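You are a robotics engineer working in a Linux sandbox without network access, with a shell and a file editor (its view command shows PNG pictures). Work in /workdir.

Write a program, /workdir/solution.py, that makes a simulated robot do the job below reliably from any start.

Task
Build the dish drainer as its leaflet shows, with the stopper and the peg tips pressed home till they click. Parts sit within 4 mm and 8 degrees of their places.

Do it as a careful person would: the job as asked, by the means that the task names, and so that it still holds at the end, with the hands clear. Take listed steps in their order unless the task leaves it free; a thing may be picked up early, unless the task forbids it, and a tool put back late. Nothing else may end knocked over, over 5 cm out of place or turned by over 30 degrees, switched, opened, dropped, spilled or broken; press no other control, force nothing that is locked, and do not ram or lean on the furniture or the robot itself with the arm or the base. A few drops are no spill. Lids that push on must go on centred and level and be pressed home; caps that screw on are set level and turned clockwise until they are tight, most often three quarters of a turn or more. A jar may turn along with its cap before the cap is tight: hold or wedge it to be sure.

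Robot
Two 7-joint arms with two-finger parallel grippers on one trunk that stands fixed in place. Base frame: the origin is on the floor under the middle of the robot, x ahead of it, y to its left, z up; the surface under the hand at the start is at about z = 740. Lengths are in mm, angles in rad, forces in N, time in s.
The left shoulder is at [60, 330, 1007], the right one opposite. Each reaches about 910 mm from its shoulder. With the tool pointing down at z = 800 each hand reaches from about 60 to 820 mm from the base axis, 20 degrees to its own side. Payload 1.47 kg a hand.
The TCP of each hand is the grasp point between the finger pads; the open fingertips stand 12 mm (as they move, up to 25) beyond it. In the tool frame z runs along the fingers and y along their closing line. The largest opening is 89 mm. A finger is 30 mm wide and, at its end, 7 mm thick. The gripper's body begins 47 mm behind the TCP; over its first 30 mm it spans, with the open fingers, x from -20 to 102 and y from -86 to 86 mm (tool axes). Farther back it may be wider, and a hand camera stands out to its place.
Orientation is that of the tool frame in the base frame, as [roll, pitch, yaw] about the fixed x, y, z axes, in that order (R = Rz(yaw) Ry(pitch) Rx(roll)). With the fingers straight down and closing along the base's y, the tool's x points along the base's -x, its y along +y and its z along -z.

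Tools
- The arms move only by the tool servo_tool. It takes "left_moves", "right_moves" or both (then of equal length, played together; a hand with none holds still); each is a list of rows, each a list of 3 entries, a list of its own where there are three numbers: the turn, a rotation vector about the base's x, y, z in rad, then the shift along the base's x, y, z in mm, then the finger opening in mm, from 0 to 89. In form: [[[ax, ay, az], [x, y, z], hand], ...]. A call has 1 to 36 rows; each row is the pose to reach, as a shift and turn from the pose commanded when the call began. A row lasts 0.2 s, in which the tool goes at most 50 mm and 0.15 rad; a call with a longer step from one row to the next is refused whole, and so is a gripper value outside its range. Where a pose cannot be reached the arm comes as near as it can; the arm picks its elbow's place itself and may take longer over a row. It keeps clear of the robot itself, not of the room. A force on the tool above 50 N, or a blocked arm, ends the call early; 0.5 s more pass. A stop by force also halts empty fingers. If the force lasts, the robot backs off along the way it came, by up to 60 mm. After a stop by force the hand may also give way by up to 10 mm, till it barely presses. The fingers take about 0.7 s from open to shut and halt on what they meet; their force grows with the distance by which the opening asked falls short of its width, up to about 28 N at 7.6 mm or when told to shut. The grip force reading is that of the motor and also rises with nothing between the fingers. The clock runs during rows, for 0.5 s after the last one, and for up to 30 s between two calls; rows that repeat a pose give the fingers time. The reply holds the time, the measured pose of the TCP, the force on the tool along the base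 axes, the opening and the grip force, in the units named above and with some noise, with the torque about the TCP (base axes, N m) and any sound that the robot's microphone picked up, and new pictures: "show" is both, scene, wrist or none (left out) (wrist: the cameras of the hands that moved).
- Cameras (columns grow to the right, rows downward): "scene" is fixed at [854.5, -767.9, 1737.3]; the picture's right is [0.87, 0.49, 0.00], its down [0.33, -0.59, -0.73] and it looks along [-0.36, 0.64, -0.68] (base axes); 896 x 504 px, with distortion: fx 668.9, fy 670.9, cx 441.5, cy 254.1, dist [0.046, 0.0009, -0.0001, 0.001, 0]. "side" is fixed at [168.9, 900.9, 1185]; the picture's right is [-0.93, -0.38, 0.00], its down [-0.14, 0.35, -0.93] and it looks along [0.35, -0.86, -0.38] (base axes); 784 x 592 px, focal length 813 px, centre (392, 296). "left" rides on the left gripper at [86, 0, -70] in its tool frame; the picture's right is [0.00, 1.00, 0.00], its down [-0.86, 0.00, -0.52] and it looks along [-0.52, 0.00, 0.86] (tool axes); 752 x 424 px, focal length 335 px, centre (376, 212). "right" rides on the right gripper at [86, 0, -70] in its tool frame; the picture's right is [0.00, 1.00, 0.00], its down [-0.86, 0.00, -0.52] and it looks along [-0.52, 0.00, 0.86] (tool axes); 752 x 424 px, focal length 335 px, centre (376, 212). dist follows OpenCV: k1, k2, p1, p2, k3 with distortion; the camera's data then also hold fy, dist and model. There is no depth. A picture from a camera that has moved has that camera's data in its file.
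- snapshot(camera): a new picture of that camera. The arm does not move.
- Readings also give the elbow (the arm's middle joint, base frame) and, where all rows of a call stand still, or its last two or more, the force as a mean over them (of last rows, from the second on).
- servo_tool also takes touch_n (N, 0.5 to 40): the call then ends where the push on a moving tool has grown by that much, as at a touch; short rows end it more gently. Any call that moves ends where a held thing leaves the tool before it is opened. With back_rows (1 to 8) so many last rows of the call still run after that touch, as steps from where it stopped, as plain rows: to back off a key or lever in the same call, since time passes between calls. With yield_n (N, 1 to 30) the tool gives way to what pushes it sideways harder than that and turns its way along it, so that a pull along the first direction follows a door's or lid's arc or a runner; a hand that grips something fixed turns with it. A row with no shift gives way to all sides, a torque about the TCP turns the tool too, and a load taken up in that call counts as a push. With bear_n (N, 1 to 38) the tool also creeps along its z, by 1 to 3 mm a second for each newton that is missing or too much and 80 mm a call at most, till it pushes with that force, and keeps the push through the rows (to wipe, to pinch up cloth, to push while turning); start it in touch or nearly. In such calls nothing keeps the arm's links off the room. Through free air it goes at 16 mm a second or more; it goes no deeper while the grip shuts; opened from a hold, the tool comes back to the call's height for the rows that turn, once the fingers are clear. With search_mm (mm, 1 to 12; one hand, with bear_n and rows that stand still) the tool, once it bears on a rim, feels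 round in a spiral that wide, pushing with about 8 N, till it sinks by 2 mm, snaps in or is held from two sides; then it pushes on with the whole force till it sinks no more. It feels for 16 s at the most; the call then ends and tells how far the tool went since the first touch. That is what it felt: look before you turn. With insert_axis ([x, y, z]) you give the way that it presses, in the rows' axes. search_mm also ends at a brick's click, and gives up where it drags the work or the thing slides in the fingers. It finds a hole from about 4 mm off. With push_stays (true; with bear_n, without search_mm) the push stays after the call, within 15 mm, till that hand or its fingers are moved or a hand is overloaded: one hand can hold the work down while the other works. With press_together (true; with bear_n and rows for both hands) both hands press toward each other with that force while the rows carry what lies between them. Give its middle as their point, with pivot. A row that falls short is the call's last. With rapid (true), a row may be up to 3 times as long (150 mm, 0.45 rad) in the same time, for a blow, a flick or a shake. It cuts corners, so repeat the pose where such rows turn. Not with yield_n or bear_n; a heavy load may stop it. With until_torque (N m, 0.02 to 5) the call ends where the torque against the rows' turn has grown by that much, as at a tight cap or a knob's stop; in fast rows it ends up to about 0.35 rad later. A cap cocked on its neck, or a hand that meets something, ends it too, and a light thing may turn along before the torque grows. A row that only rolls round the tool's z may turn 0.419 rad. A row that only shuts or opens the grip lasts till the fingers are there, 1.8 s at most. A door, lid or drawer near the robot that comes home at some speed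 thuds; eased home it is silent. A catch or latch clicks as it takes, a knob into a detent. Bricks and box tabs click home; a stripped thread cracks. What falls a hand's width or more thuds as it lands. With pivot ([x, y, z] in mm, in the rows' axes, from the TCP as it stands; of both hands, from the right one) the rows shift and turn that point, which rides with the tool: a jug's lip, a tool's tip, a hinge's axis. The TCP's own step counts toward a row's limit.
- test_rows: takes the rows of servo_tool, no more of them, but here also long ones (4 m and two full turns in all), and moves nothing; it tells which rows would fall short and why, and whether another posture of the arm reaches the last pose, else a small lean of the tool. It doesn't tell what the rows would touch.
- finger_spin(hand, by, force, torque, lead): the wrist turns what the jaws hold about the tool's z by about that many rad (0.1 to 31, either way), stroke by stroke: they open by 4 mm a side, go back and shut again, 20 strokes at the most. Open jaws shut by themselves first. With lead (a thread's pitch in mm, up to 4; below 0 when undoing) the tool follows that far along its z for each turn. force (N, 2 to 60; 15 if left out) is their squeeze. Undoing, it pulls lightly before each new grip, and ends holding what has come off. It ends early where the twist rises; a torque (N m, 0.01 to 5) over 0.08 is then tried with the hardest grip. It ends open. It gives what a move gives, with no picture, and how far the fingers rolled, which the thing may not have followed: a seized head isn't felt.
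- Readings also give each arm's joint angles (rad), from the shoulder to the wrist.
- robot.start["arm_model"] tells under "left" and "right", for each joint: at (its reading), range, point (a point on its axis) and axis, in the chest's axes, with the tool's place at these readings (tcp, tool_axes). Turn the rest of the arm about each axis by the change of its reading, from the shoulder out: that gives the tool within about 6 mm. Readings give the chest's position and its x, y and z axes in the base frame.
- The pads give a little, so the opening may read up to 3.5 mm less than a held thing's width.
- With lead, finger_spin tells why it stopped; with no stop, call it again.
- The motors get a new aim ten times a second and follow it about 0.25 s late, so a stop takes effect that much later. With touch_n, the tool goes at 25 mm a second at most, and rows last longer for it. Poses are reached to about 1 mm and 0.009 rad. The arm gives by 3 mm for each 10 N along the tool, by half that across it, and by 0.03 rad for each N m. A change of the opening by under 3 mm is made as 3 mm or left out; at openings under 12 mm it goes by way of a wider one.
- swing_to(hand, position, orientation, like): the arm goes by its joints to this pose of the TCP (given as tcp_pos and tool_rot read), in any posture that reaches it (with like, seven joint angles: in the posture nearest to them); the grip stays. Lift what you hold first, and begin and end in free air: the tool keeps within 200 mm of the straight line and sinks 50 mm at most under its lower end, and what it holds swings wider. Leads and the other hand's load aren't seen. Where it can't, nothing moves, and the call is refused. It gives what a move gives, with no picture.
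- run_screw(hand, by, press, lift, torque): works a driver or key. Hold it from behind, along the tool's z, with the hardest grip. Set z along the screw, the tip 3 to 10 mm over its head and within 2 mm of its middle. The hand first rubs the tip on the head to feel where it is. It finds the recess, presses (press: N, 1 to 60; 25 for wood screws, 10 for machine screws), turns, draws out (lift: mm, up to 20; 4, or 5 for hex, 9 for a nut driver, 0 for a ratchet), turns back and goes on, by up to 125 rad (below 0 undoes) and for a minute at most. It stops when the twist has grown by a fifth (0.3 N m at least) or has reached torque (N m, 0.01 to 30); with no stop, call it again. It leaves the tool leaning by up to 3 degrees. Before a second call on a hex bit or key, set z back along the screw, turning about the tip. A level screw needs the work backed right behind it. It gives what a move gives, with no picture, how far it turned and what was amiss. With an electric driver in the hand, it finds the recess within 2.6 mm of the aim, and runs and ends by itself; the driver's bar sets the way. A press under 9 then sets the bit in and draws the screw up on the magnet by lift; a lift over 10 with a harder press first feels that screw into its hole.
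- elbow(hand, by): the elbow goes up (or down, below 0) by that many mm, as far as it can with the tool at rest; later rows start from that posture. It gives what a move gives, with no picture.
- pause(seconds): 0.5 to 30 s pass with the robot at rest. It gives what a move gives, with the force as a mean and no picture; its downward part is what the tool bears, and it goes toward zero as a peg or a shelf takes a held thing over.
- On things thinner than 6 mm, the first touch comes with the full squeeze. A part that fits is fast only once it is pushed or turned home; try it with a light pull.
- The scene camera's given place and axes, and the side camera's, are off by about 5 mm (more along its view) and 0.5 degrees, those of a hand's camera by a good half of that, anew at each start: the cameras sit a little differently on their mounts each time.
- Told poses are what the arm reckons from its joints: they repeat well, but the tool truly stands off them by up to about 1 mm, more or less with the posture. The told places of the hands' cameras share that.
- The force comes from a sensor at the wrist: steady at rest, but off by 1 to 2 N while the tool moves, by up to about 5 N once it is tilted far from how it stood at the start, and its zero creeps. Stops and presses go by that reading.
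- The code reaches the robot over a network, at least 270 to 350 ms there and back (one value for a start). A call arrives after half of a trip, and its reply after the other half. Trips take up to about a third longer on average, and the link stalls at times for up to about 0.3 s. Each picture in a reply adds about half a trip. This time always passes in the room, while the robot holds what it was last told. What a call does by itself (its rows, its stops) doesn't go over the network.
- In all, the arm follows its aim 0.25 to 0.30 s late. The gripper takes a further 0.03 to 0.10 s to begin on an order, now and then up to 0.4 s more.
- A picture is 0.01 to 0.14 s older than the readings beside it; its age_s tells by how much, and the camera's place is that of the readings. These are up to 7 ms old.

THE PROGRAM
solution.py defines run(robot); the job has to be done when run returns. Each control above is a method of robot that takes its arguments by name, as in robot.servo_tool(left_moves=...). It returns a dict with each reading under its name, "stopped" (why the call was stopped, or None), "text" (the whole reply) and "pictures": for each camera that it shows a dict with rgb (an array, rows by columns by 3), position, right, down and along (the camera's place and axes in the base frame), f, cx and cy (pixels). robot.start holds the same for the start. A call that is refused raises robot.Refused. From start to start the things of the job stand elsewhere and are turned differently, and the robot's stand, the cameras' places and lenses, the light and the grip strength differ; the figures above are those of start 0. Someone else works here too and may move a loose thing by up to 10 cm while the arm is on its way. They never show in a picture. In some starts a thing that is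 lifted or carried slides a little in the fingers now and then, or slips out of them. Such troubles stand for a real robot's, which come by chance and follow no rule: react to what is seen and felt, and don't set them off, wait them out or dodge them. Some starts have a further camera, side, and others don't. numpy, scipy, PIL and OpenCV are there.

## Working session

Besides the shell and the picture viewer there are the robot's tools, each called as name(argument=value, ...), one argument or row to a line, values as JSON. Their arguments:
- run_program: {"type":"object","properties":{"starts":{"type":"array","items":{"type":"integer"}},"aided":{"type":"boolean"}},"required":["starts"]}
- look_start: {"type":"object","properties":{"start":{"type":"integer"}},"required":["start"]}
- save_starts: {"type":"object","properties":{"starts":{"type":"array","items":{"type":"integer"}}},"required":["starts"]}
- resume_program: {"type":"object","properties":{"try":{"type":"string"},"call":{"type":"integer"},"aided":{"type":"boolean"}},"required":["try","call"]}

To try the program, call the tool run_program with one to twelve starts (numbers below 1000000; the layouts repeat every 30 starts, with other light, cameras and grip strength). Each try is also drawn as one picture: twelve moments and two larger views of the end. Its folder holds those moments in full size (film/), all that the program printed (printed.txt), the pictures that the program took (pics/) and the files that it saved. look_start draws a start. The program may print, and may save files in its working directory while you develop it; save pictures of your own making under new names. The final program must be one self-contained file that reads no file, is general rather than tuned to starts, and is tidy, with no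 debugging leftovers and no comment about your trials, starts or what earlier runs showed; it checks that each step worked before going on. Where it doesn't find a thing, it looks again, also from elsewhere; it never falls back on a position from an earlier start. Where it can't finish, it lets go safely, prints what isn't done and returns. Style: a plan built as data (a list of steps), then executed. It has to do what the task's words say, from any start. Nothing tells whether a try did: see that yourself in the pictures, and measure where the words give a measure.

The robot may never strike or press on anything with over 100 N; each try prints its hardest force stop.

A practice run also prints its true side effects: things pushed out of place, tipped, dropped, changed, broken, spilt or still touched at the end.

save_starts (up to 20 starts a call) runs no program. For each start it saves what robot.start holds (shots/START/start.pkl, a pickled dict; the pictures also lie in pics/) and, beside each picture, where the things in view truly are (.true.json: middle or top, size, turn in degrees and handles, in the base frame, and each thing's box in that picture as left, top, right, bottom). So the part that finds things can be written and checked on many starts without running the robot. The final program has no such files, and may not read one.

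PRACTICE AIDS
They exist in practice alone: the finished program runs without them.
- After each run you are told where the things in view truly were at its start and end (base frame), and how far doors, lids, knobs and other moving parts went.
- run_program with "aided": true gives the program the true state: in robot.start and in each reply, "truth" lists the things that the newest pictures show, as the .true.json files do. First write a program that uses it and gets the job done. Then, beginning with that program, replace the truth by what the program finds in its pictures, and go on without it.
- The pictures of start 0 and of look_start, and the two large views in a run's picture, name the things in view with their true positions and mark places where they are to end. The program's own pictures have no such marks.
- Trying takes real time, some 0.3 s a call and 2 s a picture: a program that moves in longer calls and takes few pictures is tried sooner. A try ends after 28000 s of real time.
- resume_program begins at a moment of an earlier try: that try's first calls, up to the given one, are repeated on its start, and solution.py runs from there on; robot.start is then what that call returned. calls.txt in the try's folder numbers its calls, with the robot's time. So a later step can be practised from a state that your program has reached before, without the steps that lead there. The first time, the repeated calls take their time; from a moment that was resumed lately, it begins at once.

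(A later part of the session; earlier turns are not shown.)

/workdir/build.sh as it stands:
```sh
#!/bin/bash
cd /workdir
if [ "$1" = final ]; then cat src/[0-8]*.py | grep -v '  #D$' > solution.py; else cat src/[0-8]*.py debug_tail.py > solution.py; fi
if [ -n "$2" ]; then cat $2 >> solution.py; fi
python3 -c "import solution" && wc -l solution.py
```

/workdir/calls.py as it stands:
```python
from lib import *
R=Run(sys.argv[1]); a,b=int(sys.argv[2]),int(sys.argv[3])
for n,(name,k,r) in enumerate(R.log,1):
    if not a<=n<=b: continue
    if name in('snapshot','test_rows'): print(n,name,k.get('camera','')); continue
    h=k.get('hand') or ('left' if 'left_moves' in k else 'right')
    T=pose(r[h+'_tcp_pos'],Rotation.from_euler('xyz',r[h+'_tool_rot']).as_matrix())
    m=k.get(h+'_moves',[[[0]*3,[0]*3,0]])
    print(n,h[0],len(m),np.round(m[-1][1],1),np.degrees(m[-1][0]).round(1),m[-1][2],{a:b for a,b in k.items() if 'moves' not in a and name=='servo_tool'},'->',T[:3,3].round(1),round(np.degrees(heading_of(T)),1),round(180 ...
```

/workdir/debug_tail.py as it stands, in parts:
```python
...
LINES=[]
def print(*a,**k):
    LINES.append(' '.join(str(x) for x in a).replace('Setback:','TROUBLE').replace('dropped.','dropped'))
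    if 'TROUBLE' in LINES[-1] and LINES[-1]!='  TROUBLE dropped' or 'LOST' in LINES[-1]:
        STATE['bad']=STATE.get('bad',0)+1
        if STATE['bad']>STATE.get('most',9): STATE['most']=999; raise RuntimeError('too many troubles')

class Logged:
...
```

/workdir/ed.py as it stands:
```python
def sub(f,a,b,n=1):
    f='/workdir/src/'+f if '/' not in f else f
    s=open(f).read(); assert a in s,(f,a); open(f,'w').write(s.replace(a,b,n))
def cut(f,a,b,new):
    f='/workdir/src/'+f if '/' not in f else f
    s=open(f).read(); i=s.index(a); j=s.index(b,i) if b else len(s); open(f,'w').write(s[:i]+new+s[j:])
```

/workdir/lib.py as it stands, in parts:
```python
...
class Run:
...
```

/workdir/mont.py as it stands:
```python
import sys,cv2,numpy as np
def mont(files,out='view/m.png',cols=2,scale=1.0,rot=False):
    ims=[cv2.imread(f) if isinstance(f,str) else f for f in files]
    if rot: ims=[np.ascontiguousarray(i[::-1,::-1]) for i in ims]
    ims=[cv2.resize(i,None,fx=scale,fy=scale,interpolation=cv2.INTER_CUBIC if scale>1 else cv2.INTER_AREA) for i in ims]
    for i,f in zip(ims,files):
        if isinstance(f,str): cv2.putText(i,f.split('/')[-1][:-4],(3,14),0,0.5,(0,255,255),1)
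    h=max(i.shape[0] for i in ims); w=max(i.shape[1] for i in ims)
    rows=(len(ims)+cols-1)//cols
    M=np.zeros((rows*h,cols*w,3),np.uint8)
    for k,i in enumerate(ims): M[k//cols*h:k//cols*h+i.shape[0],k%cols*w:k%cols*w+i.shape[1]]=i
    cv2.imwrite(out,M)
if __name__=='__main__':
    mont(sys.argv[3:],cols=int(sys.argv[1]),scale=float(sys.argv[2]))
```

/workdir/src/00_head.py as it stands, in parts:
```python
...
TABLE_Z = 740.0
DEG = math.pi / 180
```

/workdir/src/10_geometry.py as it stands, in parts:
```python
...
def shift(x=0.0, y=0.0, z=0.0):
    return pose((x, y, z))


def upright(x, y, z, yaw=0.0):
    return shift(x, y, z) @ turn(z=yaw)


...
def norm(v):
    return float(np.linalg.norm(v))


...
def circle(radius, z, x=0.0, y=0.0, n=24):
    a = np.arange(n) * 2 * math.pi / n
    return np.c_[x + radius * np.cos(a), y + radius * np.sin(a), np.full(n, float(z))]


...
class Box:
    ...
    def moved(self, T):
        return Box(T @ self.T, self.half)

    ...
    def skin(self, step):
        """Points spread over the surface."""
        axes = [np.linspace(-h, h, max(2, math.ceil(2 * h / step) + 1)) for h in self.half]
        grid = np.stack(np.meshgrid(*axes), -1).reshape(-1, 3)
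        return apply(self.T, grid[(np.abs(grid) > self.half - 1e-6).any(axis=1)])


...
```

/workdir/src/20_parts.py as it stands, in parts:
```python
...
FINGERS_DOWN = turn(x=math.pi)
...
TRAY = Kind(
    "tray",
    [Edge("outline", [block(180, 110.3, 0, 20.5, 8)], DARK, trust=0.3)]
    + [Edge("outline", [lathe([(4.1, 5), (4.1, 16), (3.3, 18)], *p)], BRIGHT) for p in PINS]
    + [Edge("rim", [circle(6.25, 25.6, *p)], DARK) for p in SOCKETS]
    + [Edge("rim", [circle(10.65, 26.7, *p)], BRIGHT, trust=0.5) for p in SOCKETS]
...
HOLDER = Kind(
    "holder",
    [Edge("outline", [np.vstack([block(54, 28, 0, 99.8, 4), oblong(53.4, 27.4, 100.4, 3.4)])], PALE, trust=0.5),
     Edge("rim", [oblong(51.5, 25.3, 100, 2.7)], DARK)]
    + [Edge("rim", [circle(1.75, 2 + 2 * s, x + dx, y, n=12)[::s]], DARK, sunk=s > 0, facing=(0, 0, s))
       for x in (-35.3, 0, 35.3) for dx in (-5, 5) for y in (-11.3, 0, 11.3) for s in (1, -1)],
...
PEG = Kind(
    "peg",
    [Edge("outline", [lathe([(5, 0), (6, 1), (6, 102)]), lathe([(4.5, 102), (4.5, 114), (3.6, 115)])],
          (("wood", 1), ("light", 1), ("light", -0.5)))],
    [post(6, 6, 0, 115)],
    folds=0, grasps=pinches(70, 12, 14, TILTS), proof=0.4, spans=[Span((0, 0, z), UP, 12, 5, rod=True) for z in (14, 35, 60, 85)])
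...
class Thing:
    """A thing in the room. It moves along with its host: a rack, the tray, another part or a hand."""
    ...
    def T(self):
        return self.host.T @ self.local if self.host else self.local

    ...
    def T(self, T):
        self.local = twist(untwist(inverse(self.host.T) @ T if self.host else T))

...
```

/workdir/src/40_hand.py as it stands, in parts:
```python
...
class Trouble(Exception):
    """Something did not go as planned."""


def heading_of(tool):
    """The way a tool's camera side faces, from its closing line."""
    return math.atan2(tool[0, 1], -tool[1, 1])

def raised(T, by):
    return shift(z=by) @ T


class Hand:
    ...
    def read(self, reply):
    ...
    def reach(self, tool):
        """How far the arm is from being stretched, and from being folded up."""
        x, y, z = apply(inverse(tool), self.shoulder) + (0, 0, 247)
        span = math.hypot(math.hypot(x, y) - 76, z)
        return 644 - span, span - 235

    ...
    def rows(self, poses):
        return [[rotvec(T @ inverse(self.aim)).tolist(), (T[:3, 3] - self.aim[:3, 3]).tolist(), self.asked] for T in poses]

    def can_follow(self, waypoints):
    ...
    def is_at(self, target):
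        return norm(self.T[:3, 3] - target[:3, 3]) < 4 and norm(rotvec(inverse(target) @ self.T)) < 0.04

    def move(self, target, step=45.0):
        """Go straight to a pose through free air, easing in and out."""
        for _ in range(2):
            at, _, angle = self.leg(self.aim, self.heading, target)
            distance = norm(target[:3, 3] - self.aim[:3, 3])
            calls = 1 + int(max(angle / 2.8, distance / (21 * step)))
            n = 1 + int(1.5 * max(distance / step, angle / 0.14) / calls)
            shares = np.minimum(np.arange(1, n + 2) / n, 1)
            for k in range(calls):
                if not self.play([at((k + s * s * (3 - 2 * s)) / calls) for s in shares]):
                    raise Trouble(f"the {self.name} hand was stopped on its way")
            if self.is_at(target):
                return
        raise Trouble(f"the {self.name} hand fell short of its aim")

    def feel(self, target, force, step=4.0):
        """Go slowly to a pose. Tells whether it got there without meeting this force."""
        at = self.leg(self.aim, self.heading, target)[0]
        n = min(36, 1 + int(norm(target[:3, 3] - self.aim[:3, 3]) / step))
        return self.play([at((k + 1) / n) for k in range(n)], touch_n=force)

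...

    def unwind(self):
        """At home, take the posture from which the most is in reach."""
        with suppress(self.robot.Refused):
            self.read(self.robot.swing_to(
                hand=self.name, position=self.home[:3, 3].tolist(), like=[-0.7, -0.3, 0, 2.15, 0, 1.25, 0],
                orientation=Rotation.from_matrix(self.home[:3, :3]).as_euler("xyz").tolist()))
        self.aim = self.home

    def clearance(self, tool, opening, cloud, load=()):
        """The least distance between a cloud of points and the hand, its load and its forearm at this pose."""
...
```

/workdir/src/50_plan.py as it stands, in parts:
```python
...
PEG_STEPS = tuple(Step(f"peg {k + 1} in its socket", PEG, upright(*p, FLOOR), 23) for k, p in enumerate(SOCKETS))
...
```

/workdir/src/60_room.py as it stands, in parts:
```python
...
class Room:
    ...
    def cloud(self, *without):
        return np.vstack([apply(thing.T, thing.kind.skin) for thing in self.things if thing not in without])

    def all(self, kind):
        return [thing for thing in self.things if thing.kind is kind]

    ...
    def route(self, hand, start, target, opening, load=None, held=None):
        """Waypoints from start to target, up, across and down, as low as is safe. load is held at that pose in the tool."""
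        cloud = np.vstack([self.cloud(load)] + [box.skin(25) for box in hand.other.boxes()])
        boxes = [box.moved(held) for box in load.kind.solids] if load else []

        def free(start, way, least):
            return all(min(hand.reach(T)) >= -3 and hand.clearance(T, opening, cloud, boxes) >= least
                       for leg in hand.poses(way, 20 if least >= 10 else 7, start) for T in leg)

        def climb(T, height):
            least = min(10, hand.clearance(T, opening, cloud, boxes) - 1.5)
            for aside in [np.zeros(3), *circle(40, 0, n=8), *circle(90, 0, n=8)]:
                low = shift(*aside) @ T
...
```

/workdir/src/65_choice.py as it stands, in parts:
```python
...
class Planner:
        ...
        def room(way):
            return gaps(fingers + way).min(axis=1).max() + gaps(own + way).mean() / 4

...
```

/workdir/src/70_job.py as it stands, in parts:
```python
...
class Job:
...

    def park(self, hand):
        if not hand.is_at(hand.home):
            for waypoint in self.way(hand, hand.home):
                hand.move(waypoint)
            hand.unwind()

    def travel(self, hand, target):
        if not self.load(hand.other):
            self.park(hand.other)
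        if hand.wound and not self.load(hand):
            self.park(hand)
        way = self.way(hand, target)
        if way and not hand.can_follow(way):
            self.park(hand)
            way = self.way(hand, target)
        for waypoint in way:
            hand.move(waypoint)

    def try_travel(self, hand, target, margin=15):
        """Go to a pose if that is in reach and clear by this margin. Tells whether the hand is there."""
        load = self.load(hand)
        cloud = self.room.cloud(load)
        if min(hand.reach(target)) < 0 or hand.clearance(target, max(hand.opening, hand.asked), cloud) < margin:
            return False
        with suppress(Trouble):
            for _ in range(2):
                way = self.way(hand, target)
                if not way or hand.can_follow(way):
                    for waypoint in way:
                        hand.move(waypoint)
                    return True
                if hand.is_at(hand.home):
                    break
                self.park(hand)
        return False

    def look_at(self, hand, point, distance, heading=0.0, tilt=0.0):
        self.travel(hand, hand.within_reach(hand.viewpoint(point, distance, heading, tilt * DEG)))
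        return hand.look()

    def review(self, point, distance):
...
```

```bash
cd /workdir && grep -n "fell short" -B6 -A6 runs/033_start7/out.txt | head -24 | cut -c1-210; python3 calls.py 033_start7 712 770 | cut -c1-200 | sed 's/ M \[[^]]*\]//'
```

```text
191-  gripped 14.7 [-0.9 -0.5 -0.5]
192-  tray [452.2 114.7 741.  -90.    0.1] 0.82 1488
193-   inspected [246.4 -62.7 746.8 122.2  89. ] 0.91 104 flat 0.91
194-  FOUND tip [246.4 -62.7 746.8 145.2  90. ] None
195-tip 3 on its peg
196-  pick left RELAY [ 262.7 -144.6  745.   -64.4   15. ] [-21.5   0.9  15.6  -2.4 105. ] 21.2 55 pass
197:  TROUBLE the right hand fell short of its aim.
198-      #754 TEST left hand would fall short: row 4 (row 4: the arm would meet the other arm; short by 58.0 mm and 0.0 rad; no clear posture reaches the last pose from here; it does with the tool turned by [-
199-      #758 TEST left hand would fall short: row 6 (row 6: the arm would meet the other arm; short by 55.0 mm and 0.0 rad; no clear posture reaches the last pose from here; it does with the tool turned by [-
200-      #766 STOP: stopped in row 3 (left hand): the force on the tool passed its limit at 63 N (the readings are from after the stop) (hand on the other arm); the commanded pose 
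201-    #766 fit tray      [452.4 114.5 740.9 -90.    0.1] d=[ 0.1  0.1 -0.1] [ 0. -0.  0.] sup 0.83 e 0.86 n 1201 check_tray<carry_out
202-    #766 fit tray      [452.4 114.5 740.9 -90.    0.1] d=[ 0. -0. -0.] [ 0. -0.  0.] sup 0.82 e 0.85 n 1210 check_tray<carry_out
203-  tray [452.4 114.5 740.9 -90.    0.1] 0.82 1210
204-   inspected [ 246.4  -62.8  746.9 -124.7   90.2] 0.91 104 flat 0.91
205-  FOUND tip [246.4 -62.8 746.9 145.4  90. ] None
206-tip 3 on its peg
207-  pick left RELAY [234.1 -70.5 744.6 113.5  30. ] [-22.5   0.   18.8 180.  120. ] 21.3 -125 pass
208:  TROUBLE the right hand fell short of its aim.
209-      #828 TEST left hand would fall short: row 4 (row 4: the arm would meet the other arm; short by 58.0 mm and 0.0 rad; no clear posture reaches the last pose from here; it does with the tool turned by [-
210-      #832 TEST left hand would fall short: row 6 (row 6: the arm would meet the other arm; short by 56.0 mm and 0.0 rad; no clear posture reaches the last pose from here; it does with the tool turned by [-
211-      #840 STOP: stopped in row 3 (left hand): the force on the tool passed its limit at 64 N (the readings are from after the stop) (hand on the other arm); the commanded pose 
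212-    #840 fit tray      [452.2 114.6 740.7 -90.    0.1] d=[-0.1 -0.2 -0.2] [ 0. -0. -0.] sup 0.83 e 0.85 n 1213 check_tray<carry_out
213-    #840 fit tray      [452.2 114.6 740.7 -90.    0.1] d=[ 0.  -0.  -0.1] [ 0. -0. -0.] sup 0.83 e 0.85 n 1211 check_tray<carry_out
214-  tray [452.2 114.6 740.7 -90.    0.1] 0.83 1211
712 r 14 [82.  52.8  0. ] [ 24.6   2.5 -40.5] 89.0 {} -> [291.6  43.  980.9] 75.2 32.0 op 88.5 F [-0.5, 0.0, -2.2]  
713 r 13 [-78.1  49.9   0. ] [ 19.3 -13.1 -38.3] 89.0 {} -> [213.8  92.8 980.8] 36.5 55.2 op 88.5 F [-0.3, -0.3, -3.2]  
714 r 3 [  0.    0.  -32.3] [0. 0. 0.] 89.0 {} -> [213.6  92.5 949.2] 36.0 55.1 op 88.5 F [-0.4, -0.3, -3.1]  
715 snapshot right
716 test_rows 
717 r 10 [ 92.6 -67.4   0. ] [-17.2  16.8  18.5] 89.0 {} -> [306.3  25.3 948.7] 55.1 31.1 op 88.5 F [-0.3, 0.1, -2.1]  
718 r 4 [  0.    0.1 -64.7] [-0. -0. -0.] 89.0 {} -> [306.4  25.7 884.1] 55.1 31.2 op 88.5 F [-0.6, 0.0, -1.9]  
719 snapshot right
720 test_rows 
721 r 17 [-61.7 -87.1   0. ] [-10.3  21.8 -59.2] 89.0 {} -> [244.8 -61.5 883.7] -4.9 8.1 op 88.5 F [0.0, 0.7, -0.9]  
722 r 3 [ -0.    0.  -41.6] [ 0.  0. -0.] 89.0 {} -> [244.5 -61.7 842.3] -4.8 8.1 op 88.5 F [0.1, 0.7, -0.7]  
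723 snapshot right
724 test_rows 
725 r 2 [0. 0. 0.] [-0. -0. -0.] 89.0 {} -> [244.5 -61.6 842.5] -4.8 8.1 op 88.5 F [0.0, 0.6, -0.8]  
726 r 13 [81.2 -1.7  0. ] [ 0.   0.  61.2] 89.0 {} -> [325.7 -63.4 842.7] 56.6 7.7 op 88.5 F [-0.3, 0.3, -1.0]  
727 r 12 [-78.9  -1.6  -0. ] [ 0.1  0.  58.7] 89.0 {} -> [246.2 -64.9 842.3] 115.0 7.8 op 88.5 F [-0.2, 0.4, -1.0]  
728 snapshot right
729 test_rows 
730 r 5 [  0.   0. 100.] [-0. -0. -0.] 89.0 {} -> [246.5 -64.4 942.6] 115.0 7.8 op 88.5 F [-0.2, 0.4, -1.2]  
731 r 14 [103.3  74.5  -0. ] [ 24.6   2.  -40.3] 89.0 {} -> [349.5   9.6 942. ] 74.2 32.0 op 88.5 F [-0.6, 0.0, -2.0]  
732 r 13 [-57.8  71.    0.1] [ 19.1 -13.6 -38.5] 89.0 {} -> [291.9  81.2 942.6] 34.9 55.3 op 88.5 F [-0.4, -0.2, -3.0]  
733 r 6 [  -7.4  -13.1 -131.5] [ 0. -0.  0.] 89.0 {} -> [285.6  67.3 811.1] 34.9 55.3 op 88.5 F [-0.6, -0.2, -3.0]  
734 snapshot right
735 r 3 [28.3 28.3  0. ] [-0. -0.  0.] 89.0 {} -> [313.2  96.5 811.3] 34.9 55.3 op 88.5 F [-0.5, -0.4, -3.3]  
736 r 8 [  0.    0.  206.1] [-0.  0. -0.] 89.0 {} -> [313.   96.1 938. ] 35.0 55.2 op 88.5 F [-0.5, -0.3, -3.0]  
737 r 4 [ 0.  -0.2 79.1] [-0.3  0.1  0.1] 89.0 {} -> [313.   96.  937.6] 35.0 55.3 op 88.5 F [-0.4, -0.4, -3.1]  
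738 r 4 [ 0.   0.  79.5] [0. 0. 0.] 89.0 {} -> [312.9  96.1 937.6] 35.0 55.3 op 88.5 F [-0.4, -0.3, -3.0]  
739 r 4 [ 0.1 -0.1 79.5] [0. 0. 0.] 89.0 {} -> [312.9  96.1 937.6] 35.0 55.3 op 88.5 F [-0.5, -0.3, -2.9]  
740 test_rows 
741 l 20 [ 153.5 -409.7    0. ] [  3.2 -32.7 -67. ] 89.0 {} -> [ 463.7  135.1 1016.8] -28.6 31.0 op 88.9 F [-0.5, -2.4, 0.2]  
742 l 3 [ -0.1   0.  -43.4] [-0.  0. -0.] 89.0 {} -> [463.  134.9 973.4] -28.6 31.0 op 88.9 F [-0.4, -2.5, 0.2]  
743 l 3 [-39.9   0.1   0.1] [-0.  0. -0.] 89.0 {} -> [423.4 135.3 974. ] -28.6 31.0 op 88.9 F [-0.4, -2.5, 0.0]  
744 snapshot left
745 test_rows 
746 l 3 [40.  0.  0.] [-0. -0. -0.] 89.0 {} -> [463.9 135.9 973.7] -28.6 31.0 op 88.9 F [-0.5, -2.4, 0.1]  
747 l 17 [36.6 13.2  0. ] [-0.5 24.1 59.1] 89.0 {} -> [499.9 148.8 974.3] 31.2 8.1 op 88.9 F [0.0, -0.7, 0.0]  
748 l 2 [ 0.  -0.  -4.9] [0.  0.1 0. ] 89.0 {} -> [499.7 148.6 968.7] 31.2 8.1 op 88.9 F [-0.1, -1.0, 0.2]  
749 snapshot left
750 test_rows 
751 l 2 [0. 0. 0.] [-0.  0. -0.] 89.0 {} -> [499.8 148.7 968.8] 31.2 8.1 op 88.9 F [-0.1, -0.8, 0.2]  
752 l 24 [-42.3 -92.3   0. ] [   0.1   -0.  -120. ] 89.0 {} -> [457.   56.1 968.6] -88.8 7.8 op 88.9 F [0.2, -1.6, 0.5]  
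753 snapshot left
754 test_rows 
755 l 3 [ 0.   0.  48.2] [0. 0. 0.] 89.0 {} -> [ 457.7   56.3 1017.3] -88.8 7.8 op 88.9 F [0.1, -1.4, 0.5]  
756 l 27 [-147.7  488.8   -0. ] [  3.9   9.1 128.5] 89.0 {} -> [ 310.3  545.3 1017. ] 39.9 0.2 op 88.9 F [0.2, -1.0, 0.2]  
757 l 1 [0 0 0] [0. 0. 0.] 0 {} -> [ 310.1  544.9 1017.3] 39.8 0.2 op 88.9 F [0.2, -0.6, 0.4]  
758 test_rows 
759 test_rows 
760 l 3 [ 0.   0.  38.6] [ 0.  0. -0.] 89.0 {} -> [ 309.5  544.7 1055.8] 39.8 0.2 op 88.9 F [0.0, -0.9, 0.1]  
761 l 21 [ 172.6 -485.5   -0. ] [ 15.2 -54.5 -44.8] 89.0 {} -> [ 482.6   59.3 1056.4] -8.7 55.2 op 88.9 F [-0.7, -2.0, -0.1]  
762 l 2 [ -0.    0.  -25.1] [ 0.  0. -0.] 89.0 {} -> [ 482.7   60.1 1030.8] -8.6 55.1 op 88.9 F [-0.8, -2.2, -0.1]  
763 l 5 [-90.1  -0.1  -0. ] [ 0.  0. -0.] 89.0 {} -> [ 404.2   63.4 1028.4] -10.0 53.2 op 88.9 F [36.6, -2.7, -0.5]  
764 l 2 [-11.8  -4.    2.3] [ 0.5 -1.9  1.2] 89.0 {} -> [ 396.8   62.8 1030. ] -9.2 53.7 op 88.9 F [46.7, 1.1, -0.1]  
765 test_rows 
766 l 4 [ 0.   0.  80.6] [0. 0. 0.] 89.0 {} -> [ 393.7   64.5 1050.5] -8.6 55.6 op 88.9 F [1.6, -3.7, 0.6]  stopped in row 3 (
767 l 5 [90.  0.  0.] [0. 0. 0.] 89.0 {} -> [ 484.    65.5 1050.2] -8.7 55.4 op 88.9 F [-0.6, -2.1, 0.1]  
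768 l 2 [-0.1 -0.2 25.1] [-0. -0.  0.] 89.0 {} -> [ 483.9   65.4 1075.9] -8.6 55.5 op 88.9 F [-0.3, -2.2, 0.0]  
769 l 21 [-173.8  480.3   -0.1] [-15.5  55.   44.7] 89.0 {} -> [ 310.2  545.2 1075.6] 40.0 0.2 op 88.9 F [0.2, -0.7, -0.2]  
770 l 3 [ -0.1  -0.  -58.4] [-0. -0.  0.] 89.0 {} -> [ 310.   544.9 1017.1] 40.0 0.2 op 88.9 F [0.0, -0.7, 0.2]  
```

```bash
cd /workdir && cat runs/0[23]*/out.txt | grep "TEST" | sed 's/.*(row [0-9]*: //; s/; short by.*//; s/(1 is at.*//' | sort | uniq -c | sort -rn | head -12; cat runs/0[23]*/out.txt | grep "TROUBLE" | sed 's/\.$//; s/left\|right//; s/rail\|hoop\|divider\|stopper\|tip\|peg\|holder//' | sort | uniq -c | sort -rn | head -14
cat > exp8.py <<'EOF'
def run(robot):
    job=Job(Logged(robot)); h=job.hands[1]
    def t(T):
        poses=sum(h.poses([T],60),[])
        txt=robot.test_rows(right_moves=h.rows(poses)[:36])['text']; builtins.print(txt[:330])
    builtins.print(robot.start['right_joint angles'],robot.start['right_elbow'])
    t(raised(h.aim,80)); t(shift(x=80)@raised(h.aim,80)); t(upright(313,96,938,35*DEG)@FINGERS_DOWN); t(h.home)
EOF
./build.sh dbg exp8.py
```

```text
     51 the arm would meet the other arm
     47 the arm is stretched
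     30 joint 6, 7 at its end 
     24 joint 7 at its end 
     15 joint 6 at its end 
      4 joint 3, 5 at its end 
      3 joint 2, 4 at its end 
      3 joint 1 at its end 
      2 joint 5, 7 at its end 
      2 joint 5 at its end 
      1 the arm would meet the robot's body
      1 joint 5, 6, 7 at its end 
     73   TROUBLE dropped
     21   TROUBLE the  is not where it was
     17   TROUBLE the fingers did not close on the 
     15   TROUBLE no part or no grasp
     13   TROUBLE the fingers met something
     12   TROUBLE there is no  that can be taken
     10   TROUBLE the  hand fell short of its aim
      9   TROUBLE the  does not go home
      7   TROUBLE the  hand was stopped on its way
      6   TROUBLE the  cannot be passed on
      6   TROUBLE it is not clear how the  sits in the fingers
      4   TROUBLE the tray is not where it was
      4   TROUBLE the  has  the fingers
      1   TROUBLE the  is not seen at its place
2159 solution.py
```

resume_program(
  try="033_start7",
  call=737,
)

```text
start 7: the program ran to its end; ended at 1552 s after 7 calls; force stops 0; side effects: none; picture: runs/034_start7/film.png
truly, at the start (base frame, mm): bamboo rail middle [255.0, 272.0, 750.0], turned -82.0 degrees; bamboo rail middle [298.0, 39.0, 750.0], turned -82.0 degrees; plate hoop middle [347.0, 400.0, 794.0], turned -1.0 degrees; plate hoop middle [383.0, 399.0, 794.0], turned -1.0 degrees; plate hoop middle [419.0, 398.0, 794.0], turned -1.0 degrees; plate hoop middle [455.0, 397.0, 794.0], turned -1.0 degrees; plate hoop middle [491.0, 397.0, 794.0], turned -1.0 degrees; plate hoop middle [527.0, 396.0, 794.0], turned -1.0 degrees; glass peg middle [452.0, -225.0, 801.0], turned 90.0 degrees; glass peg middle [407.0, -225.0, 801.0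], turned 90.0 degrees; glass peg middle [362.0, -225.0, 801.0], turned 90.0 degrees; cream cutlery holder middle [477.0, -127.0, 790.0], turned 69.0 degrees; divider middle [496.0, -225.0, 800.0], turned -90.0 degrees; divider middle [541.0, -225.0, 800.0], turned -90.0 degrees; peg tip middle [234.0, -70.0, 750.0], turned -70.0 degrees; peg tip middle [354.0, -290.0, 750.0], turned -131.0 degrees
truly, at the end (base frame, mm): bamboo rail middle [255.0, 272.0, 750.0], turned -82.0 degrees; bamboo rail middle [298.0, 39.0, 750.0], turned -82.0 degrees; plate hoop middle [347.0, 400.0, 794.0], turned -1.0 degrees; plate hoop middle [383.0, 399.0, 794.0], turned -1.0 degrees; plate hoop middle [419.0, 398.0, 794.0], turned -1.0 degrees; plate hoop middle [455.0, 397.0, 794.0], turned -1.0 degrees; plate hoop middle [491.0, 397.0, 794.0], turned -1.0 degrees; plate hoop middle [527.0, 396.0, 794.0], turned -1.0 degrees; glass peg middle [380.0, 40.0, 802.0], turned 120.0 degrees; glass peg middle [452.0, 40.0, 802.0], turned 133.0 degrees; glass peg middle [523.0, 40.0, 802.0], turned 121.0 degrees; cream cutlery holder middle [477.0, -127.0, 790.0], turned 69.0 degrees; divider middle [495.0, -225.0, 800.0], turned -90.0 degrees; divider middle [541.0, -225.0, 800.0], turned -90.0 degrees; peg tip middle [523.0, 40.0, 858.0], turned -3.0 degrees; peg tip middle [452.0, 40.0, 858.0], turned -40.0 degrees
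[-0.319, -1.99, 1.457, 2.564, 2.0, 1.052, -0.312] [-180.0, -196.0, 893.0]
right hand would fall short: row 1, 2 (row 1: the arm would meet the robot's body; short by 40.0 mm and 0.0 rad; another posture of the arm reaches the last pose)
right hand would fall short: row 1, 2 (row 1: the arm would meet the robot's body; short by 57.0 mm and 0.0 rad; another posture of the arm reaches the last pose)
right hand would fall short: row 1, 2 (row 1: the arm would meet the robot's body; short by 0.0 mm and 0.489 rad; another posture of the arm reaches the last pose)
every row is in reach
```

View /workdir/runs/034_start7/film.png

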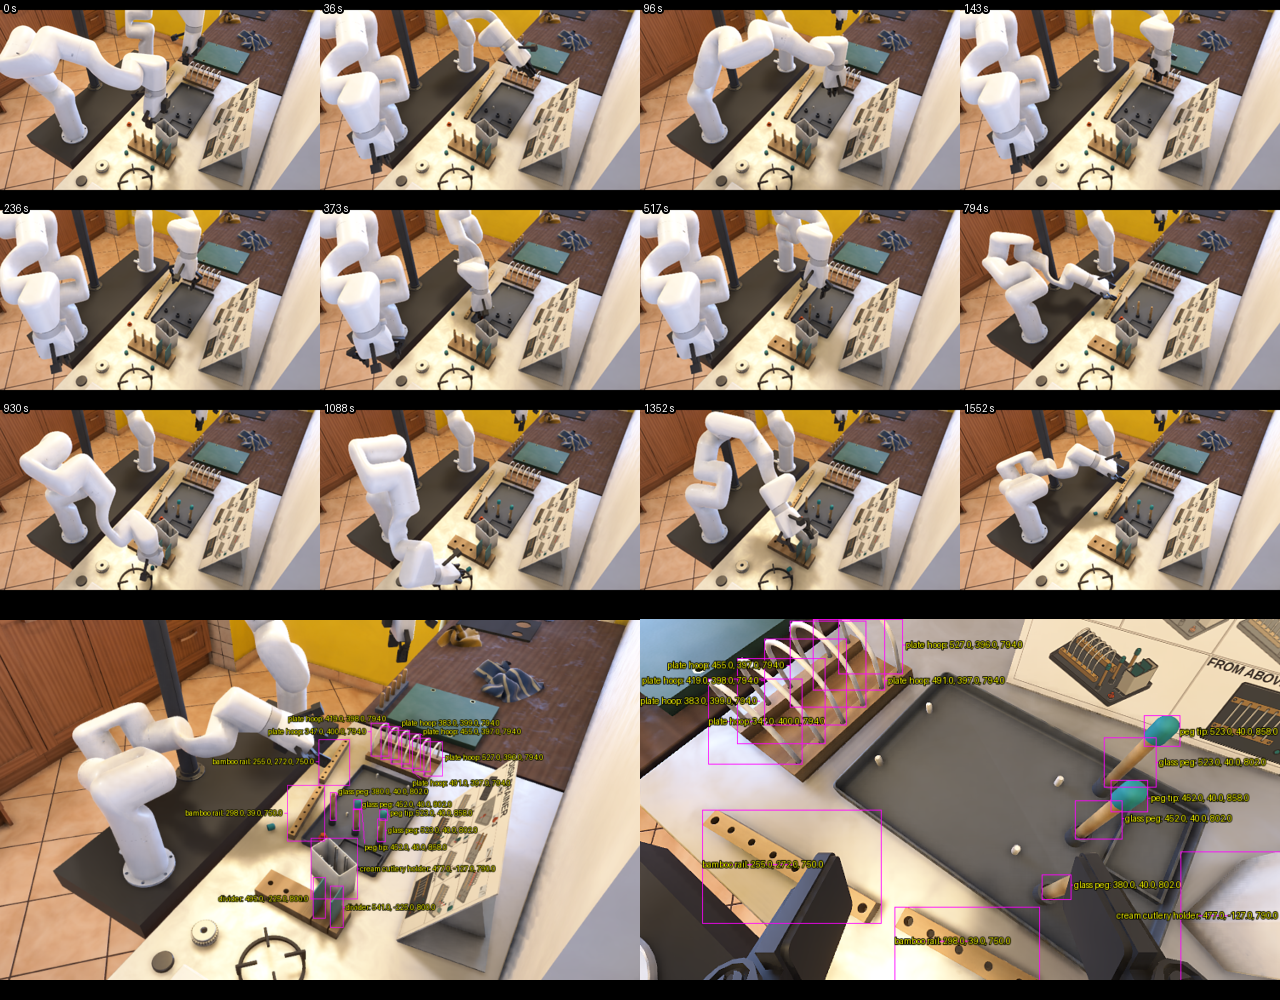

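```bash
cd /workdir && python3 - <<'EOF'
from lib import *
R=Run('033_start7')
for n,(name,k,r) in enumerate(R.log,1):
    if 690<=n<=737 and ('right_moves' in k or name=='swing_to') and name!='test_rows': print(n,name[:5],np.round(r['right_tcp_pos']),r['right_joint angles'],np.round(r['right_elbow']))
EOF
```

```text
698 swing [ 310. -545. 1017.] [-0.682, -0.51, -0.023, 2.372, -0.012, 1.278, 0.0] [ -16. -270. 1288.]
700 servo [ 273.   -7. 1017.] [0.33, -0.831, 0.592, 2.662, 0.728, 0.764, -0.534] [-126. -363. 1237.]
701 servo [273.  -7. 985.] [0.339, -0.796, 0.644, 2.724, 0.801, 0.667, -0.574] [-120. -360. 1242.]
704 servo [299. -66. 986.] [-0.195, -0.806, 0.885, 2.423, 0.548, 1.222, 0.44] [-117. -254. 1234.]
705 servo [299. -66. 981.] [-0.195, -0.803, 0.894, 2.433, 0.553, 1.208, 0.44] [-117. -253. 1234.]
708 servo [299. -66. 981.] [-0.195, -0.805, 0.894, 2.433, 0.553, 1.208, 0.44] [-117. -253. 1234.]
709 servo [210.  -9. 981.] [0.421, -0.56, 0.557, 2.45, 0.445, 1.154, -1.29] [ -59. -353. 1279.]
712 servo [292.  43. 981.] [0.367, -0.49, 0.581, 2.569, 0.852, 0.604, -0.974] [ -43. -339. 1286.]
713 servo [214.  93. 981.] [0.159, -1.047, 1.398, 2.67, 1.08, 0.222, 0.103] [-194. -318. 1161.]
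714 servo [214.  92. 949.] [0.108, -0.977, 1.529, 2.681, 1.147, 0.103, 0.105] [-186. -304. 1173.]
717 servo [306.  25. 949.] [0.182, -0.543, 0.84, 2.648, 0.895, 0.452, -0.644] [ -67. -313. 1276.]
718 servo [306.  26. 884.] [0.211, -0.272, 0.922, 2.698, 1.005, 0.129, -0.757] [   4. -299. 1298.]
721 servo [245. -62. 884.] [-0.065, -0.864, 1.089, 2.672, 0.759, 1.014, 0.515] [-144. -270. 1216.]
722 servo [244. -62. 842.] [-0.119, -0.792, 1.237, 2.719, 0.848, 0.871, 0.496] [-129. -258. 1225.]
725 servo [244. -62. 842.] [-0.117, -0.794, 1.236, 2.719, 0.848, 0.871, 0.496] [-130. -258. 1225.]
726 servo [326. -63. 843.] [-0.236, -0.326, 1.061, 2.644, 0.56, 0.595, -0.623] [   3. -269. 1293.]
727 servo [246. -65. 842.] [0.176, -0.421, 0.77, 2.752, 0.632, 0.737, -1.581] [ -30. -309. 1290.]
730 servo [246. -64. 943.] [0.19, -0.653, 0.618, 2.594, 0.55, 1.124, -1.541] [ -87. -327. 1266.]
731 servo [350.  10. 942.] [0.098, -0.379, 0.7, 2.56, 1.011, 0.579, -1.265] [ -14. -303. 1294.]
732 servo [292.  81. 943.] [-0.258, -0.689, 1.621, 2.389, 2.332, -0.108, -1.354] [-109. -231. 1231.]
733 servo [286.  67. 811.] [-0.278, -1.395, 1.93, 2.508, 2.438, 0.339, -0.798] [-207. -203. 1040.]
735 servo [313.  96. 811.] [-0.284, -1.768, 1.876, 2.464, 2.295, 0.621, -0.445] [-199. -202.  934.]
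736 servo [313.  96. 938.] [-0.319, -1.988, 1.456, 2.564, 1.998, 1.054, -0.312] [-180. -195.  894.]
737 servo [313.  96. 938.] [-0.319, -1.99, 1.457, 2.564, 2.0, 1.052, -0.312] [-180. -196.  893.]
```

```bash
cd /workdir && cat > e.py <<'EOF'
from ed import *
sub('40_hand.py','''    """Something did not go as planned."""
''','''    """Something did not go as planned."""


class Stuck(Trouble):
    """An arm cannot go on from the posture that it is in."""
''')
sub('40_hand.py','raise Trouble(f"the {self.name} hand fell short of its aim")','raise Stuck(f"the {self.name} hand fell short of its aim")')
sub('40_hand.py','''    def unwind(self):
        """At home, take the posture from which the most is in reach."""
''','''    def lift_elbow(self):
        with suppress(self.robot.Refused):
            self.read(self.robot.elbow(hand=self.name, by=300))

    def unwind(self):
        """Swing home, into the posture from which the most is in reach."""
''')
sub('40_hand.py','''        self.aim = self.home

''','''        self.aim = self.home if self.is_at(self.home) else self.T

''')
sub('60_room.py','''    def all(self, kind):''','''    def obstacles(self, hand, load):
        return np.vstack([self.cloud(load)] + [box.skin(25) for box in hand.other.boxes()])

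    def all(self, kind):''')
sub('60_room.py','''        cloud = np.vstack([self.cloud(load)] + [box.skin(25) for box in hand.other.boxes()])
        boxes = [box.moved(held) for box in load.kind.solids] if load else []
''','''        cloud, boxes = self.obstacles(hand, load), [box.moved(held) for box in load.kind.solids] if load else []
''')
cut('70_job.py','    def park(self, hand):','    def look_at(','''    def park(self, hand):
        """Bring a hand home. If its arm gets stuck well above the table, it swings the rest of the way."""
        if hand.is_at(hand.home):
            return
        if hand.elbow[2] < hand.shoulder[2] + 100:
            hand.lift_elbow()
        try:
            hand.follow(self.way(hand, hand.home))
        except Stuck:
            if self.load(hand) or hand.T[2, 3] < TABLE_Z + 170:
                raise
        hand.unwind()
        if not hand.is_at(hand.home):
            raise Stuck(f"the {hand.name} hand cannot get home")

    def travel(self, hand, target):
        if not self.load(hand.other):
            self.park(hand.other)
        if hand.wound and not self.load(hand):
            self.park(hand)
        way = self.way(hand, target)
        if way and not hand.can_follow(way):
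            self.park(hand)
            way = self.way(hand, target)
        hand.follow(way)

    def try_travel(self, hand, target, margin=15):
        """Go to a pose if that is in reach and clear by this margin. Tells whether the hand is there."""
        load = self.load(hand)
        if min(hand.reach(target)) < 0 or hand.clearance(target, max(hand.opening, hand.asked), self.room.obstacles(hand, load)) < margin:
            return False
        with suppress(Trouble):
            if hand.wound and not load:
                self.park(hand)
            for _ in range(2):
                way = self.way(hand, target)
                if not way or hand.can_follow(way):
                    hand.follow(way)
                    return True
                if hand.is_at(hand.home):
                    break
                self.park(hand)
        return False

''')
sub('40_hand.py','''    def feel(self''','''    def follow(self, waypoints):
        for waypoint in waypoints:
            self.move(waypoint)

    def feel(self''')
sub('70_job.py','''        with suppress(Trouble):
            self.park(hand.other)
        hand.asked = 89.0
''','''        try:
            self.park(hand.other)
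        except Trouble:
            hand = hand.other
        hand.asked = 89.0
''')
EOF
python3 e.py; cat > exp8.py <<'EOF'
def run(robot):
    job=Job(Logged(robot)); h=job.hands[1]
    builtins.print(h.elbow); h.lift_elbow(); builtins.print(h.elbow,h.T[:3,3],h.wound,h.can_follow([raised(h.aim,80),h.home]))
    try: h.move(raised(h.aim,80))
    except Trouble as e: builtins.print(e)
    builtins.print(h.elbow,h.T[:3,3]); h.unwind(); builtins.print(h.elbow,h.T[:3,3],LINES)
EOF
./build.sh dbg exp8.py; python3 - <<'EOF'
from lib import *
import glob
z=[]
for d in sorted(glob.glob('runs/026*'))+sorted(glob.glob('runs/033*')):
    R=Run(d[5:]); e=np.array([[r['left_elbow'][2],r['right_elbow'][2]] for n,k,r in R.log if 'left_elbow' in r]); print(d[5:],e.min(0),np.percentile(e,5,axis=0))
EOF
```

```text
2182 solution.py
026_start16 [1190. 1102.] [1245.88 1198.  ]
026_start23 [1061. 1069.] [1167.96 1164.13]
026_start24 [1138.  1111.9] [1184.1  1160.09]
026_start25 [1102. 1020.] [1161.   1104.84]
026_start26 [1140. 1053.] [1168.87 1121.87]
026_start5 [1109.8 1047.9] [1146.29 1143.14]
033_start20 [1197.9 1129. ] [1215.   1185.62]
033_start21 [1134.9 1175.1] [1198.08 1230.  ]
033_start27 [1104.   974.1] [1201.21 1209.77]
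033_start28 [1117.9 1094. ] [1211.34 1146.76]
033_start29 [1141.  1181.9] [1171.22 1204.67]
033_start7 [1106.   869.9] [1226.37  880.22]
```

resume_program(
  try="033_start7",
  call=737,
)

```text
start 7: the program ran to its end; ended at 1555 s after 8 calls; force stops 0; side effects: none; picture: runs/035_start7/film.png
truly, at the start (base frame, mm): bamboo rail middle [255.0, 272.0, 750.0], turned -82.0 degrees; bamboo rail middle [298.0, 39.0, 750.0], turned -82.0 degrees; plate hoop middle [347.0, 400.0, 794.0], turned -1.0 degrees; plate hoop middle [383.0, 399.0, 794.0], turned -1.0 degrees; plate hoop middle [419.0, 398.0, 794.0], turned -1.0 degrees; plate hoop middle [455.0, 397.0, 794.0], turned -1.0 degrees; plate hoop middle [491.0, 397.0, 794.0], turned -1.0 degrees; plate hoop middle [527.0, 396.0, 794.0], turned -1.0 degrees; glass peg middle [452.0, -225.0, 801.0], turned 90.0 degrees; glass peg middle [407.0, -225.0, 801.0], turned 90.0 degrees; glass peg middle [362.0, -225.0, 801.0], turned 90.0 degrees; cream cutlery holder middle [477.0, -127.0, 790.0], turned 69.0 degrees; divider middle [496.0, -225.0, 800.0], turned -90.0 degrees; divider middle [541.0, -225.0, 800.0], turned -90.0 degrees; peg tip middle [234.0, -70.0, 750.0], turned -70.0 degrees; peg tip middle [354.0, -290.0, 750.0], turned -131.0 degrees
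truly, at the end (base frame, mm): bamboo rail middle [255.0, 272.0, 750.0], turned -82.0 degrees; bamboo rail middle [298.0, 39.0, 750.0], turned -82.0 degrees; plate hoop middle [347.0, 400.0, 794.0], turned -1.0 degrees; plate hoop middle [383.0, 399.0, 794.0], turned -1.0 degrees; plate hoop middle [419.0, 398.0, 794.0], turned -1.0 degrees; plate hoop middle [455.0, 397.0, 794.0], turned -1.0 degrees; plate hoop middle [491.0, 397.0, 794.0], turned -1.0 degrees; plate hoop middle [527.0, 396.0, 794.0], turned -1.0 degrees; glass peg middle [380.0, 40.0, 802.0], turned 120.0 degrees; glass peg middle [452.0, 40.0, 802.0], turned 133.0 degrees; glass peg middle [523.0, 40.0, 802.0], turned 121.0 degrees; cream cutlery holder middle [477.0, -127.0, 790.0], turned 69.0 degrees; divider middle [495.0, -225.0, 800.0], turned -90.0 degrees; divider middle [541.0, -225.0, 800.0], turned -90.0 degrees; peg tip middle [523.0, 40.0, 858.0], turned -3.0 degrees; peg tip middle [452.0, 40.0, 858.0], turned -40.0 degrees
[-180. -196.  893.]
[-180. -196.  893.] [313.   96.  937.6] True False
the right hand fell short of its aim
[-180. -196.  893.] [313.   96.  937.6]
[-180. -196.  893.] [313.   96.  937.6] ["      #2 TEST right hand would fall short: row 1, 2 (row 1: the arm would meet the robot's body; short by 80.0 mm and 0.0 rad; another posture of the arm reaches the last pose)", '      #5 STOP REFUSED swing_to it found no way there; nothing moved']
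```

```bash
cd /workdir && cat > e.py <<'EOF'
from ed import *
cut('40_hand.py','    def lift_elbow(self):','    def unwind(self):','')
sub('40_hand.py','"""Swing home, into the posture from which the most is in reach."""','"""At home, take the posture from which the most is in reach."""')
sub('40_hand.py','self.aim = self.home if self.is_at(self.home) else self.T','self.aim = self.home')
cut('70_job.py','    def park(self, hand):','    def travel(','''    def park(self, hand):
        for _ in range(6):
            if hand.is_at(hand.home):
                return
            try:
                hand.follow(self.way(hand, hand.home))
                return hand.unwind()
            except Stuck:
                self.sidestep(hand)
        raise Stuck(f"the {hand.name} hand cannot get home")

    def sidestep(self, hand):
        """Take a step that a stuck arm can still take, towards home if possible."""
        load = self.load(hand)
        cloud, boxes = self.room.obstacles(hand, load), [box.moved(load.local) for box in load.kind.solids] if load else []
        steps = [shift(*way) @ hand.aim for way in circle(100, 0, n=8)] + hand.poses([hand.home], 150)[0][:1]
        for step in sorted(steps, key=lambda T: norm(T[:3, 3] - hand.home[:3, 3])):
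            if all(hand.clearance(T, hand.asked, cloud, boxes) > 5 for T in hand.poses([step], 10)[0]) and hand.can_follow([step]):
                return hand.move(step)

''')
EOF
python3 e.py; cat > exp8.py <<'EOF'
def run(robot):
    job=Job(Logged(robot)); h=job.hands[1]
    job.tray=Thing(TRAY,upright(452,114.6,740,-90*DEG)); job.room.things+=[job.tray]+[Thing(PEG,s.place,job.tray) for s in PEG_STEPS]+[Thing(HOLDER,upright(477,-127,740,69*DEG))]
    ss=Job.sidestep
    def s2(self,hand): ss(self,hand); builtins.print('side',hand.T[:3,3],hand.elbow)
    Job.sidestep=s2
    try: job.park(h)
    except Trouble as e: builtins.print(e)
    builtins.print(h.elbow,h.T[:3,3],[l[:90] for l in LINES])
EOF
./build.sh dbg exp8.py
```

```text
2186 solution.py
```

resume_program(
  try="033_start7",
  call=734,
)

```text
start 7: the program ran to its end; ended at 1552 s after 8 calls; force stops 0; side effects: none; picture: runs/036_start7/film.png
truly, at the start (base frame, mm): bamboo rail middle [255.0, 272.0, 750.0], turned -82.0 degrees; bamboo rail middle [298.0, 39.0, 750.0], turned -82.0 degrees; plate hoop middle [347.0, 400.0, 794.0], turned -1.0 degrees; plate hoop middle [383.0, 399.0, 794.0], turned -1.0 degrees; plate hoop middle [419.0, 398.0, 794.0], turned -1.0 degrees; plate hoop middle [455.0, 397.0, 794.0], turned -1.0 degrees; plate hoop middle [491.0, 397.0, 794.0], turned -1.0 degrees; plate hoop middle [527.0, 396.0, 794.0], turned -1.0 degrees; glass peg middle [452.0, -225.0, 801.0], turned 90.0 degrees; glass peg middle [407.0, -225.0, 801.0], turned 90.0 degrees; glass peg middle [362.0, -225.0, 801.0], turned 90.0 degrees; cream cutlery holder middle [477.0, -127.0, 790.0], turned 69.0 degrees; divider middle [496.0, -225.0, 800.0], turned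 -90.0 degrees; divider middle [541.0, -225.0, 800.0], turned -90.0 degrees; peg tip middle [234.0, -70.0, 750.0], turned -70.0 degrees; peg tip middle [354.0, -290.0, 750.0], turned -131.0 degrees
truly, at the end (base frame, mm): bamboo rail middle [255.0, 272.0, 750.0], turned -82.0 degrees; bamboo rail middle [298.0, 39.0, 750.0], turned -82.0 degrees; plate hoop middle [347.0, 400.0, 794.0], turned -1.0 degrees; plate hoop middle [383.0, 399.0, 794.0], turned -1.0 degrees; plate hoop middle [419.0, 398.0, 794.0], turned -1.0 degrees; plate hoop middle [455.0, 397.0, 794.0], turned -1.0 degrees; plate hoop middle [491.0, 397.0, 794.0], turned -1.0 degrees; plate hoop middle [527.0, 396.0, 794.0], turned -1.0 degrees; glass peg middle [380.0, 40.0, 802.0], turned 120.0 degrees; glass peg middle [452.0, 40.0, 802.0], turned 133.0 degrees; glass peg middle [523.0, 40.0, 802.0], turned 121.0 degrees; cream cutlery holder middle [477.0, -127.0, 790.0], turned 69.0 degrees; divider middle [495.0, -225.0, 800.0], turned -90.0 degrees; divider middle [541.0, -225.0, 800.0], turned -90.0 degrees; peg tip middle [523.0, 40.0, 858.0], turned -3.0 degrees; peg tip middle [452.0, 40.0, 858.0], turned -40.0 degrees
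[ -15.1 -270.  1289. ] [ 310.1 -545.4 1016.8] []
```

resume_program(
  try="033_start7",
  call=737,
)

```text
start 7: the program ran to its end; ended at 1556 s after 7 calls; force stops 0; side effects: none; picture: runs/037_start7/film.png
truly, at the start (base frame, mm): bamboo rail middle [255.0, 272.0, 750.0], turned -82.0 degrees; bamboo rail middle [298.0, 39.0, 750.0], turned -82.0 degrees; plate hoop middle [347.0, 400.0, 794.0], turned -1.0 degrees; plate hoop middle [383.0, 399.0, 794.0], turned -1.0 degrees; plate hoop middle [419.0, 398.0, 794.0], turned -1.0 degrees; plate hoop middle [455.0, 397.0, 794.0], turned -1.0 degrees; plate hoop middle [491.0, 397.0, 794.0], turned -1.0 degrees; plate hoop middle [527.0, 396.0, 794.0], turned -1.0 degrees; glass peg middle [452.0, -225.0, 801.0], turned 90.0 degrees; glass peg middle [407.0, -225.0, 801.0], turned 90.0 degrees; glass peg middle [362.0, -225.0, 801.0], turned 90.0 degrees; cream cutlery holder middle [477.0, -127.0, 790.0], turned 69.0 degrees; divider middle [496.0, -225.0, 800.0], turned -90.0 degrees; divider middle [541.0, -225.0, 800.0], turned -90.0 degrees; peg tip middle [234.0, -70.0, 750.0], turned -70.0 degrees; peg tip middle [354.0, -290.0, 750.0], turned -131.0 degrees
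truly, at the end (base frame, mm): bamboo rail middle [255.0, 272.0, 750.0], turned -82.0 degrees; bamboo rail middle [298.0, 39.0, 750.0], turned -82.0 degrees; plate hoop middle [347.0, 400.0, 794.0], turned -1.0 degrees; plate hoop middle [383.0, 399.0, 794.0], turned -1.0 degrees; plate hoop middle [419.0, 398.0, 794.0], turned -1.0 degrees; plate hoop middle [455.0, 397.0, 794.0], turned -1.0 degrees; plate hoop middle [491.0, 397.0, 794.0], turned -1.0 degrees; plate hoop middle [527.0, 396.0, 794.0], turned -1.0 degrees; glass peg middle [380.0, 40.0, 802.0], turned 120.0 degrees; glass peg middle [452.0, 40.0, 802.0], turned 133.0 degrees; glass peg middle [523.0, 40.0, 802.0], turned 121.0 degrees; cream cutlery holder middle [477.0, -127.0, 790.0], turned 69.0 degrees; divider middle [495.0, -225.0, 800.0], turned -90.0 degrees; divider middle [541.0, -225.0, 800.0], turned -90.0 degrees; peg tip middle [523.0, 40.0, 858.0], turned -3.0 degrees; peg tip middle [452.0, 40.0, 858.0], turned -40.0 degrees
side [312.3 -10.7 950.7] [-218.8 -226.2  999.1]
there is no free way for the right hand
[-218.8 -226.2  999.1] [312.3 -10.7 950.7] []
```

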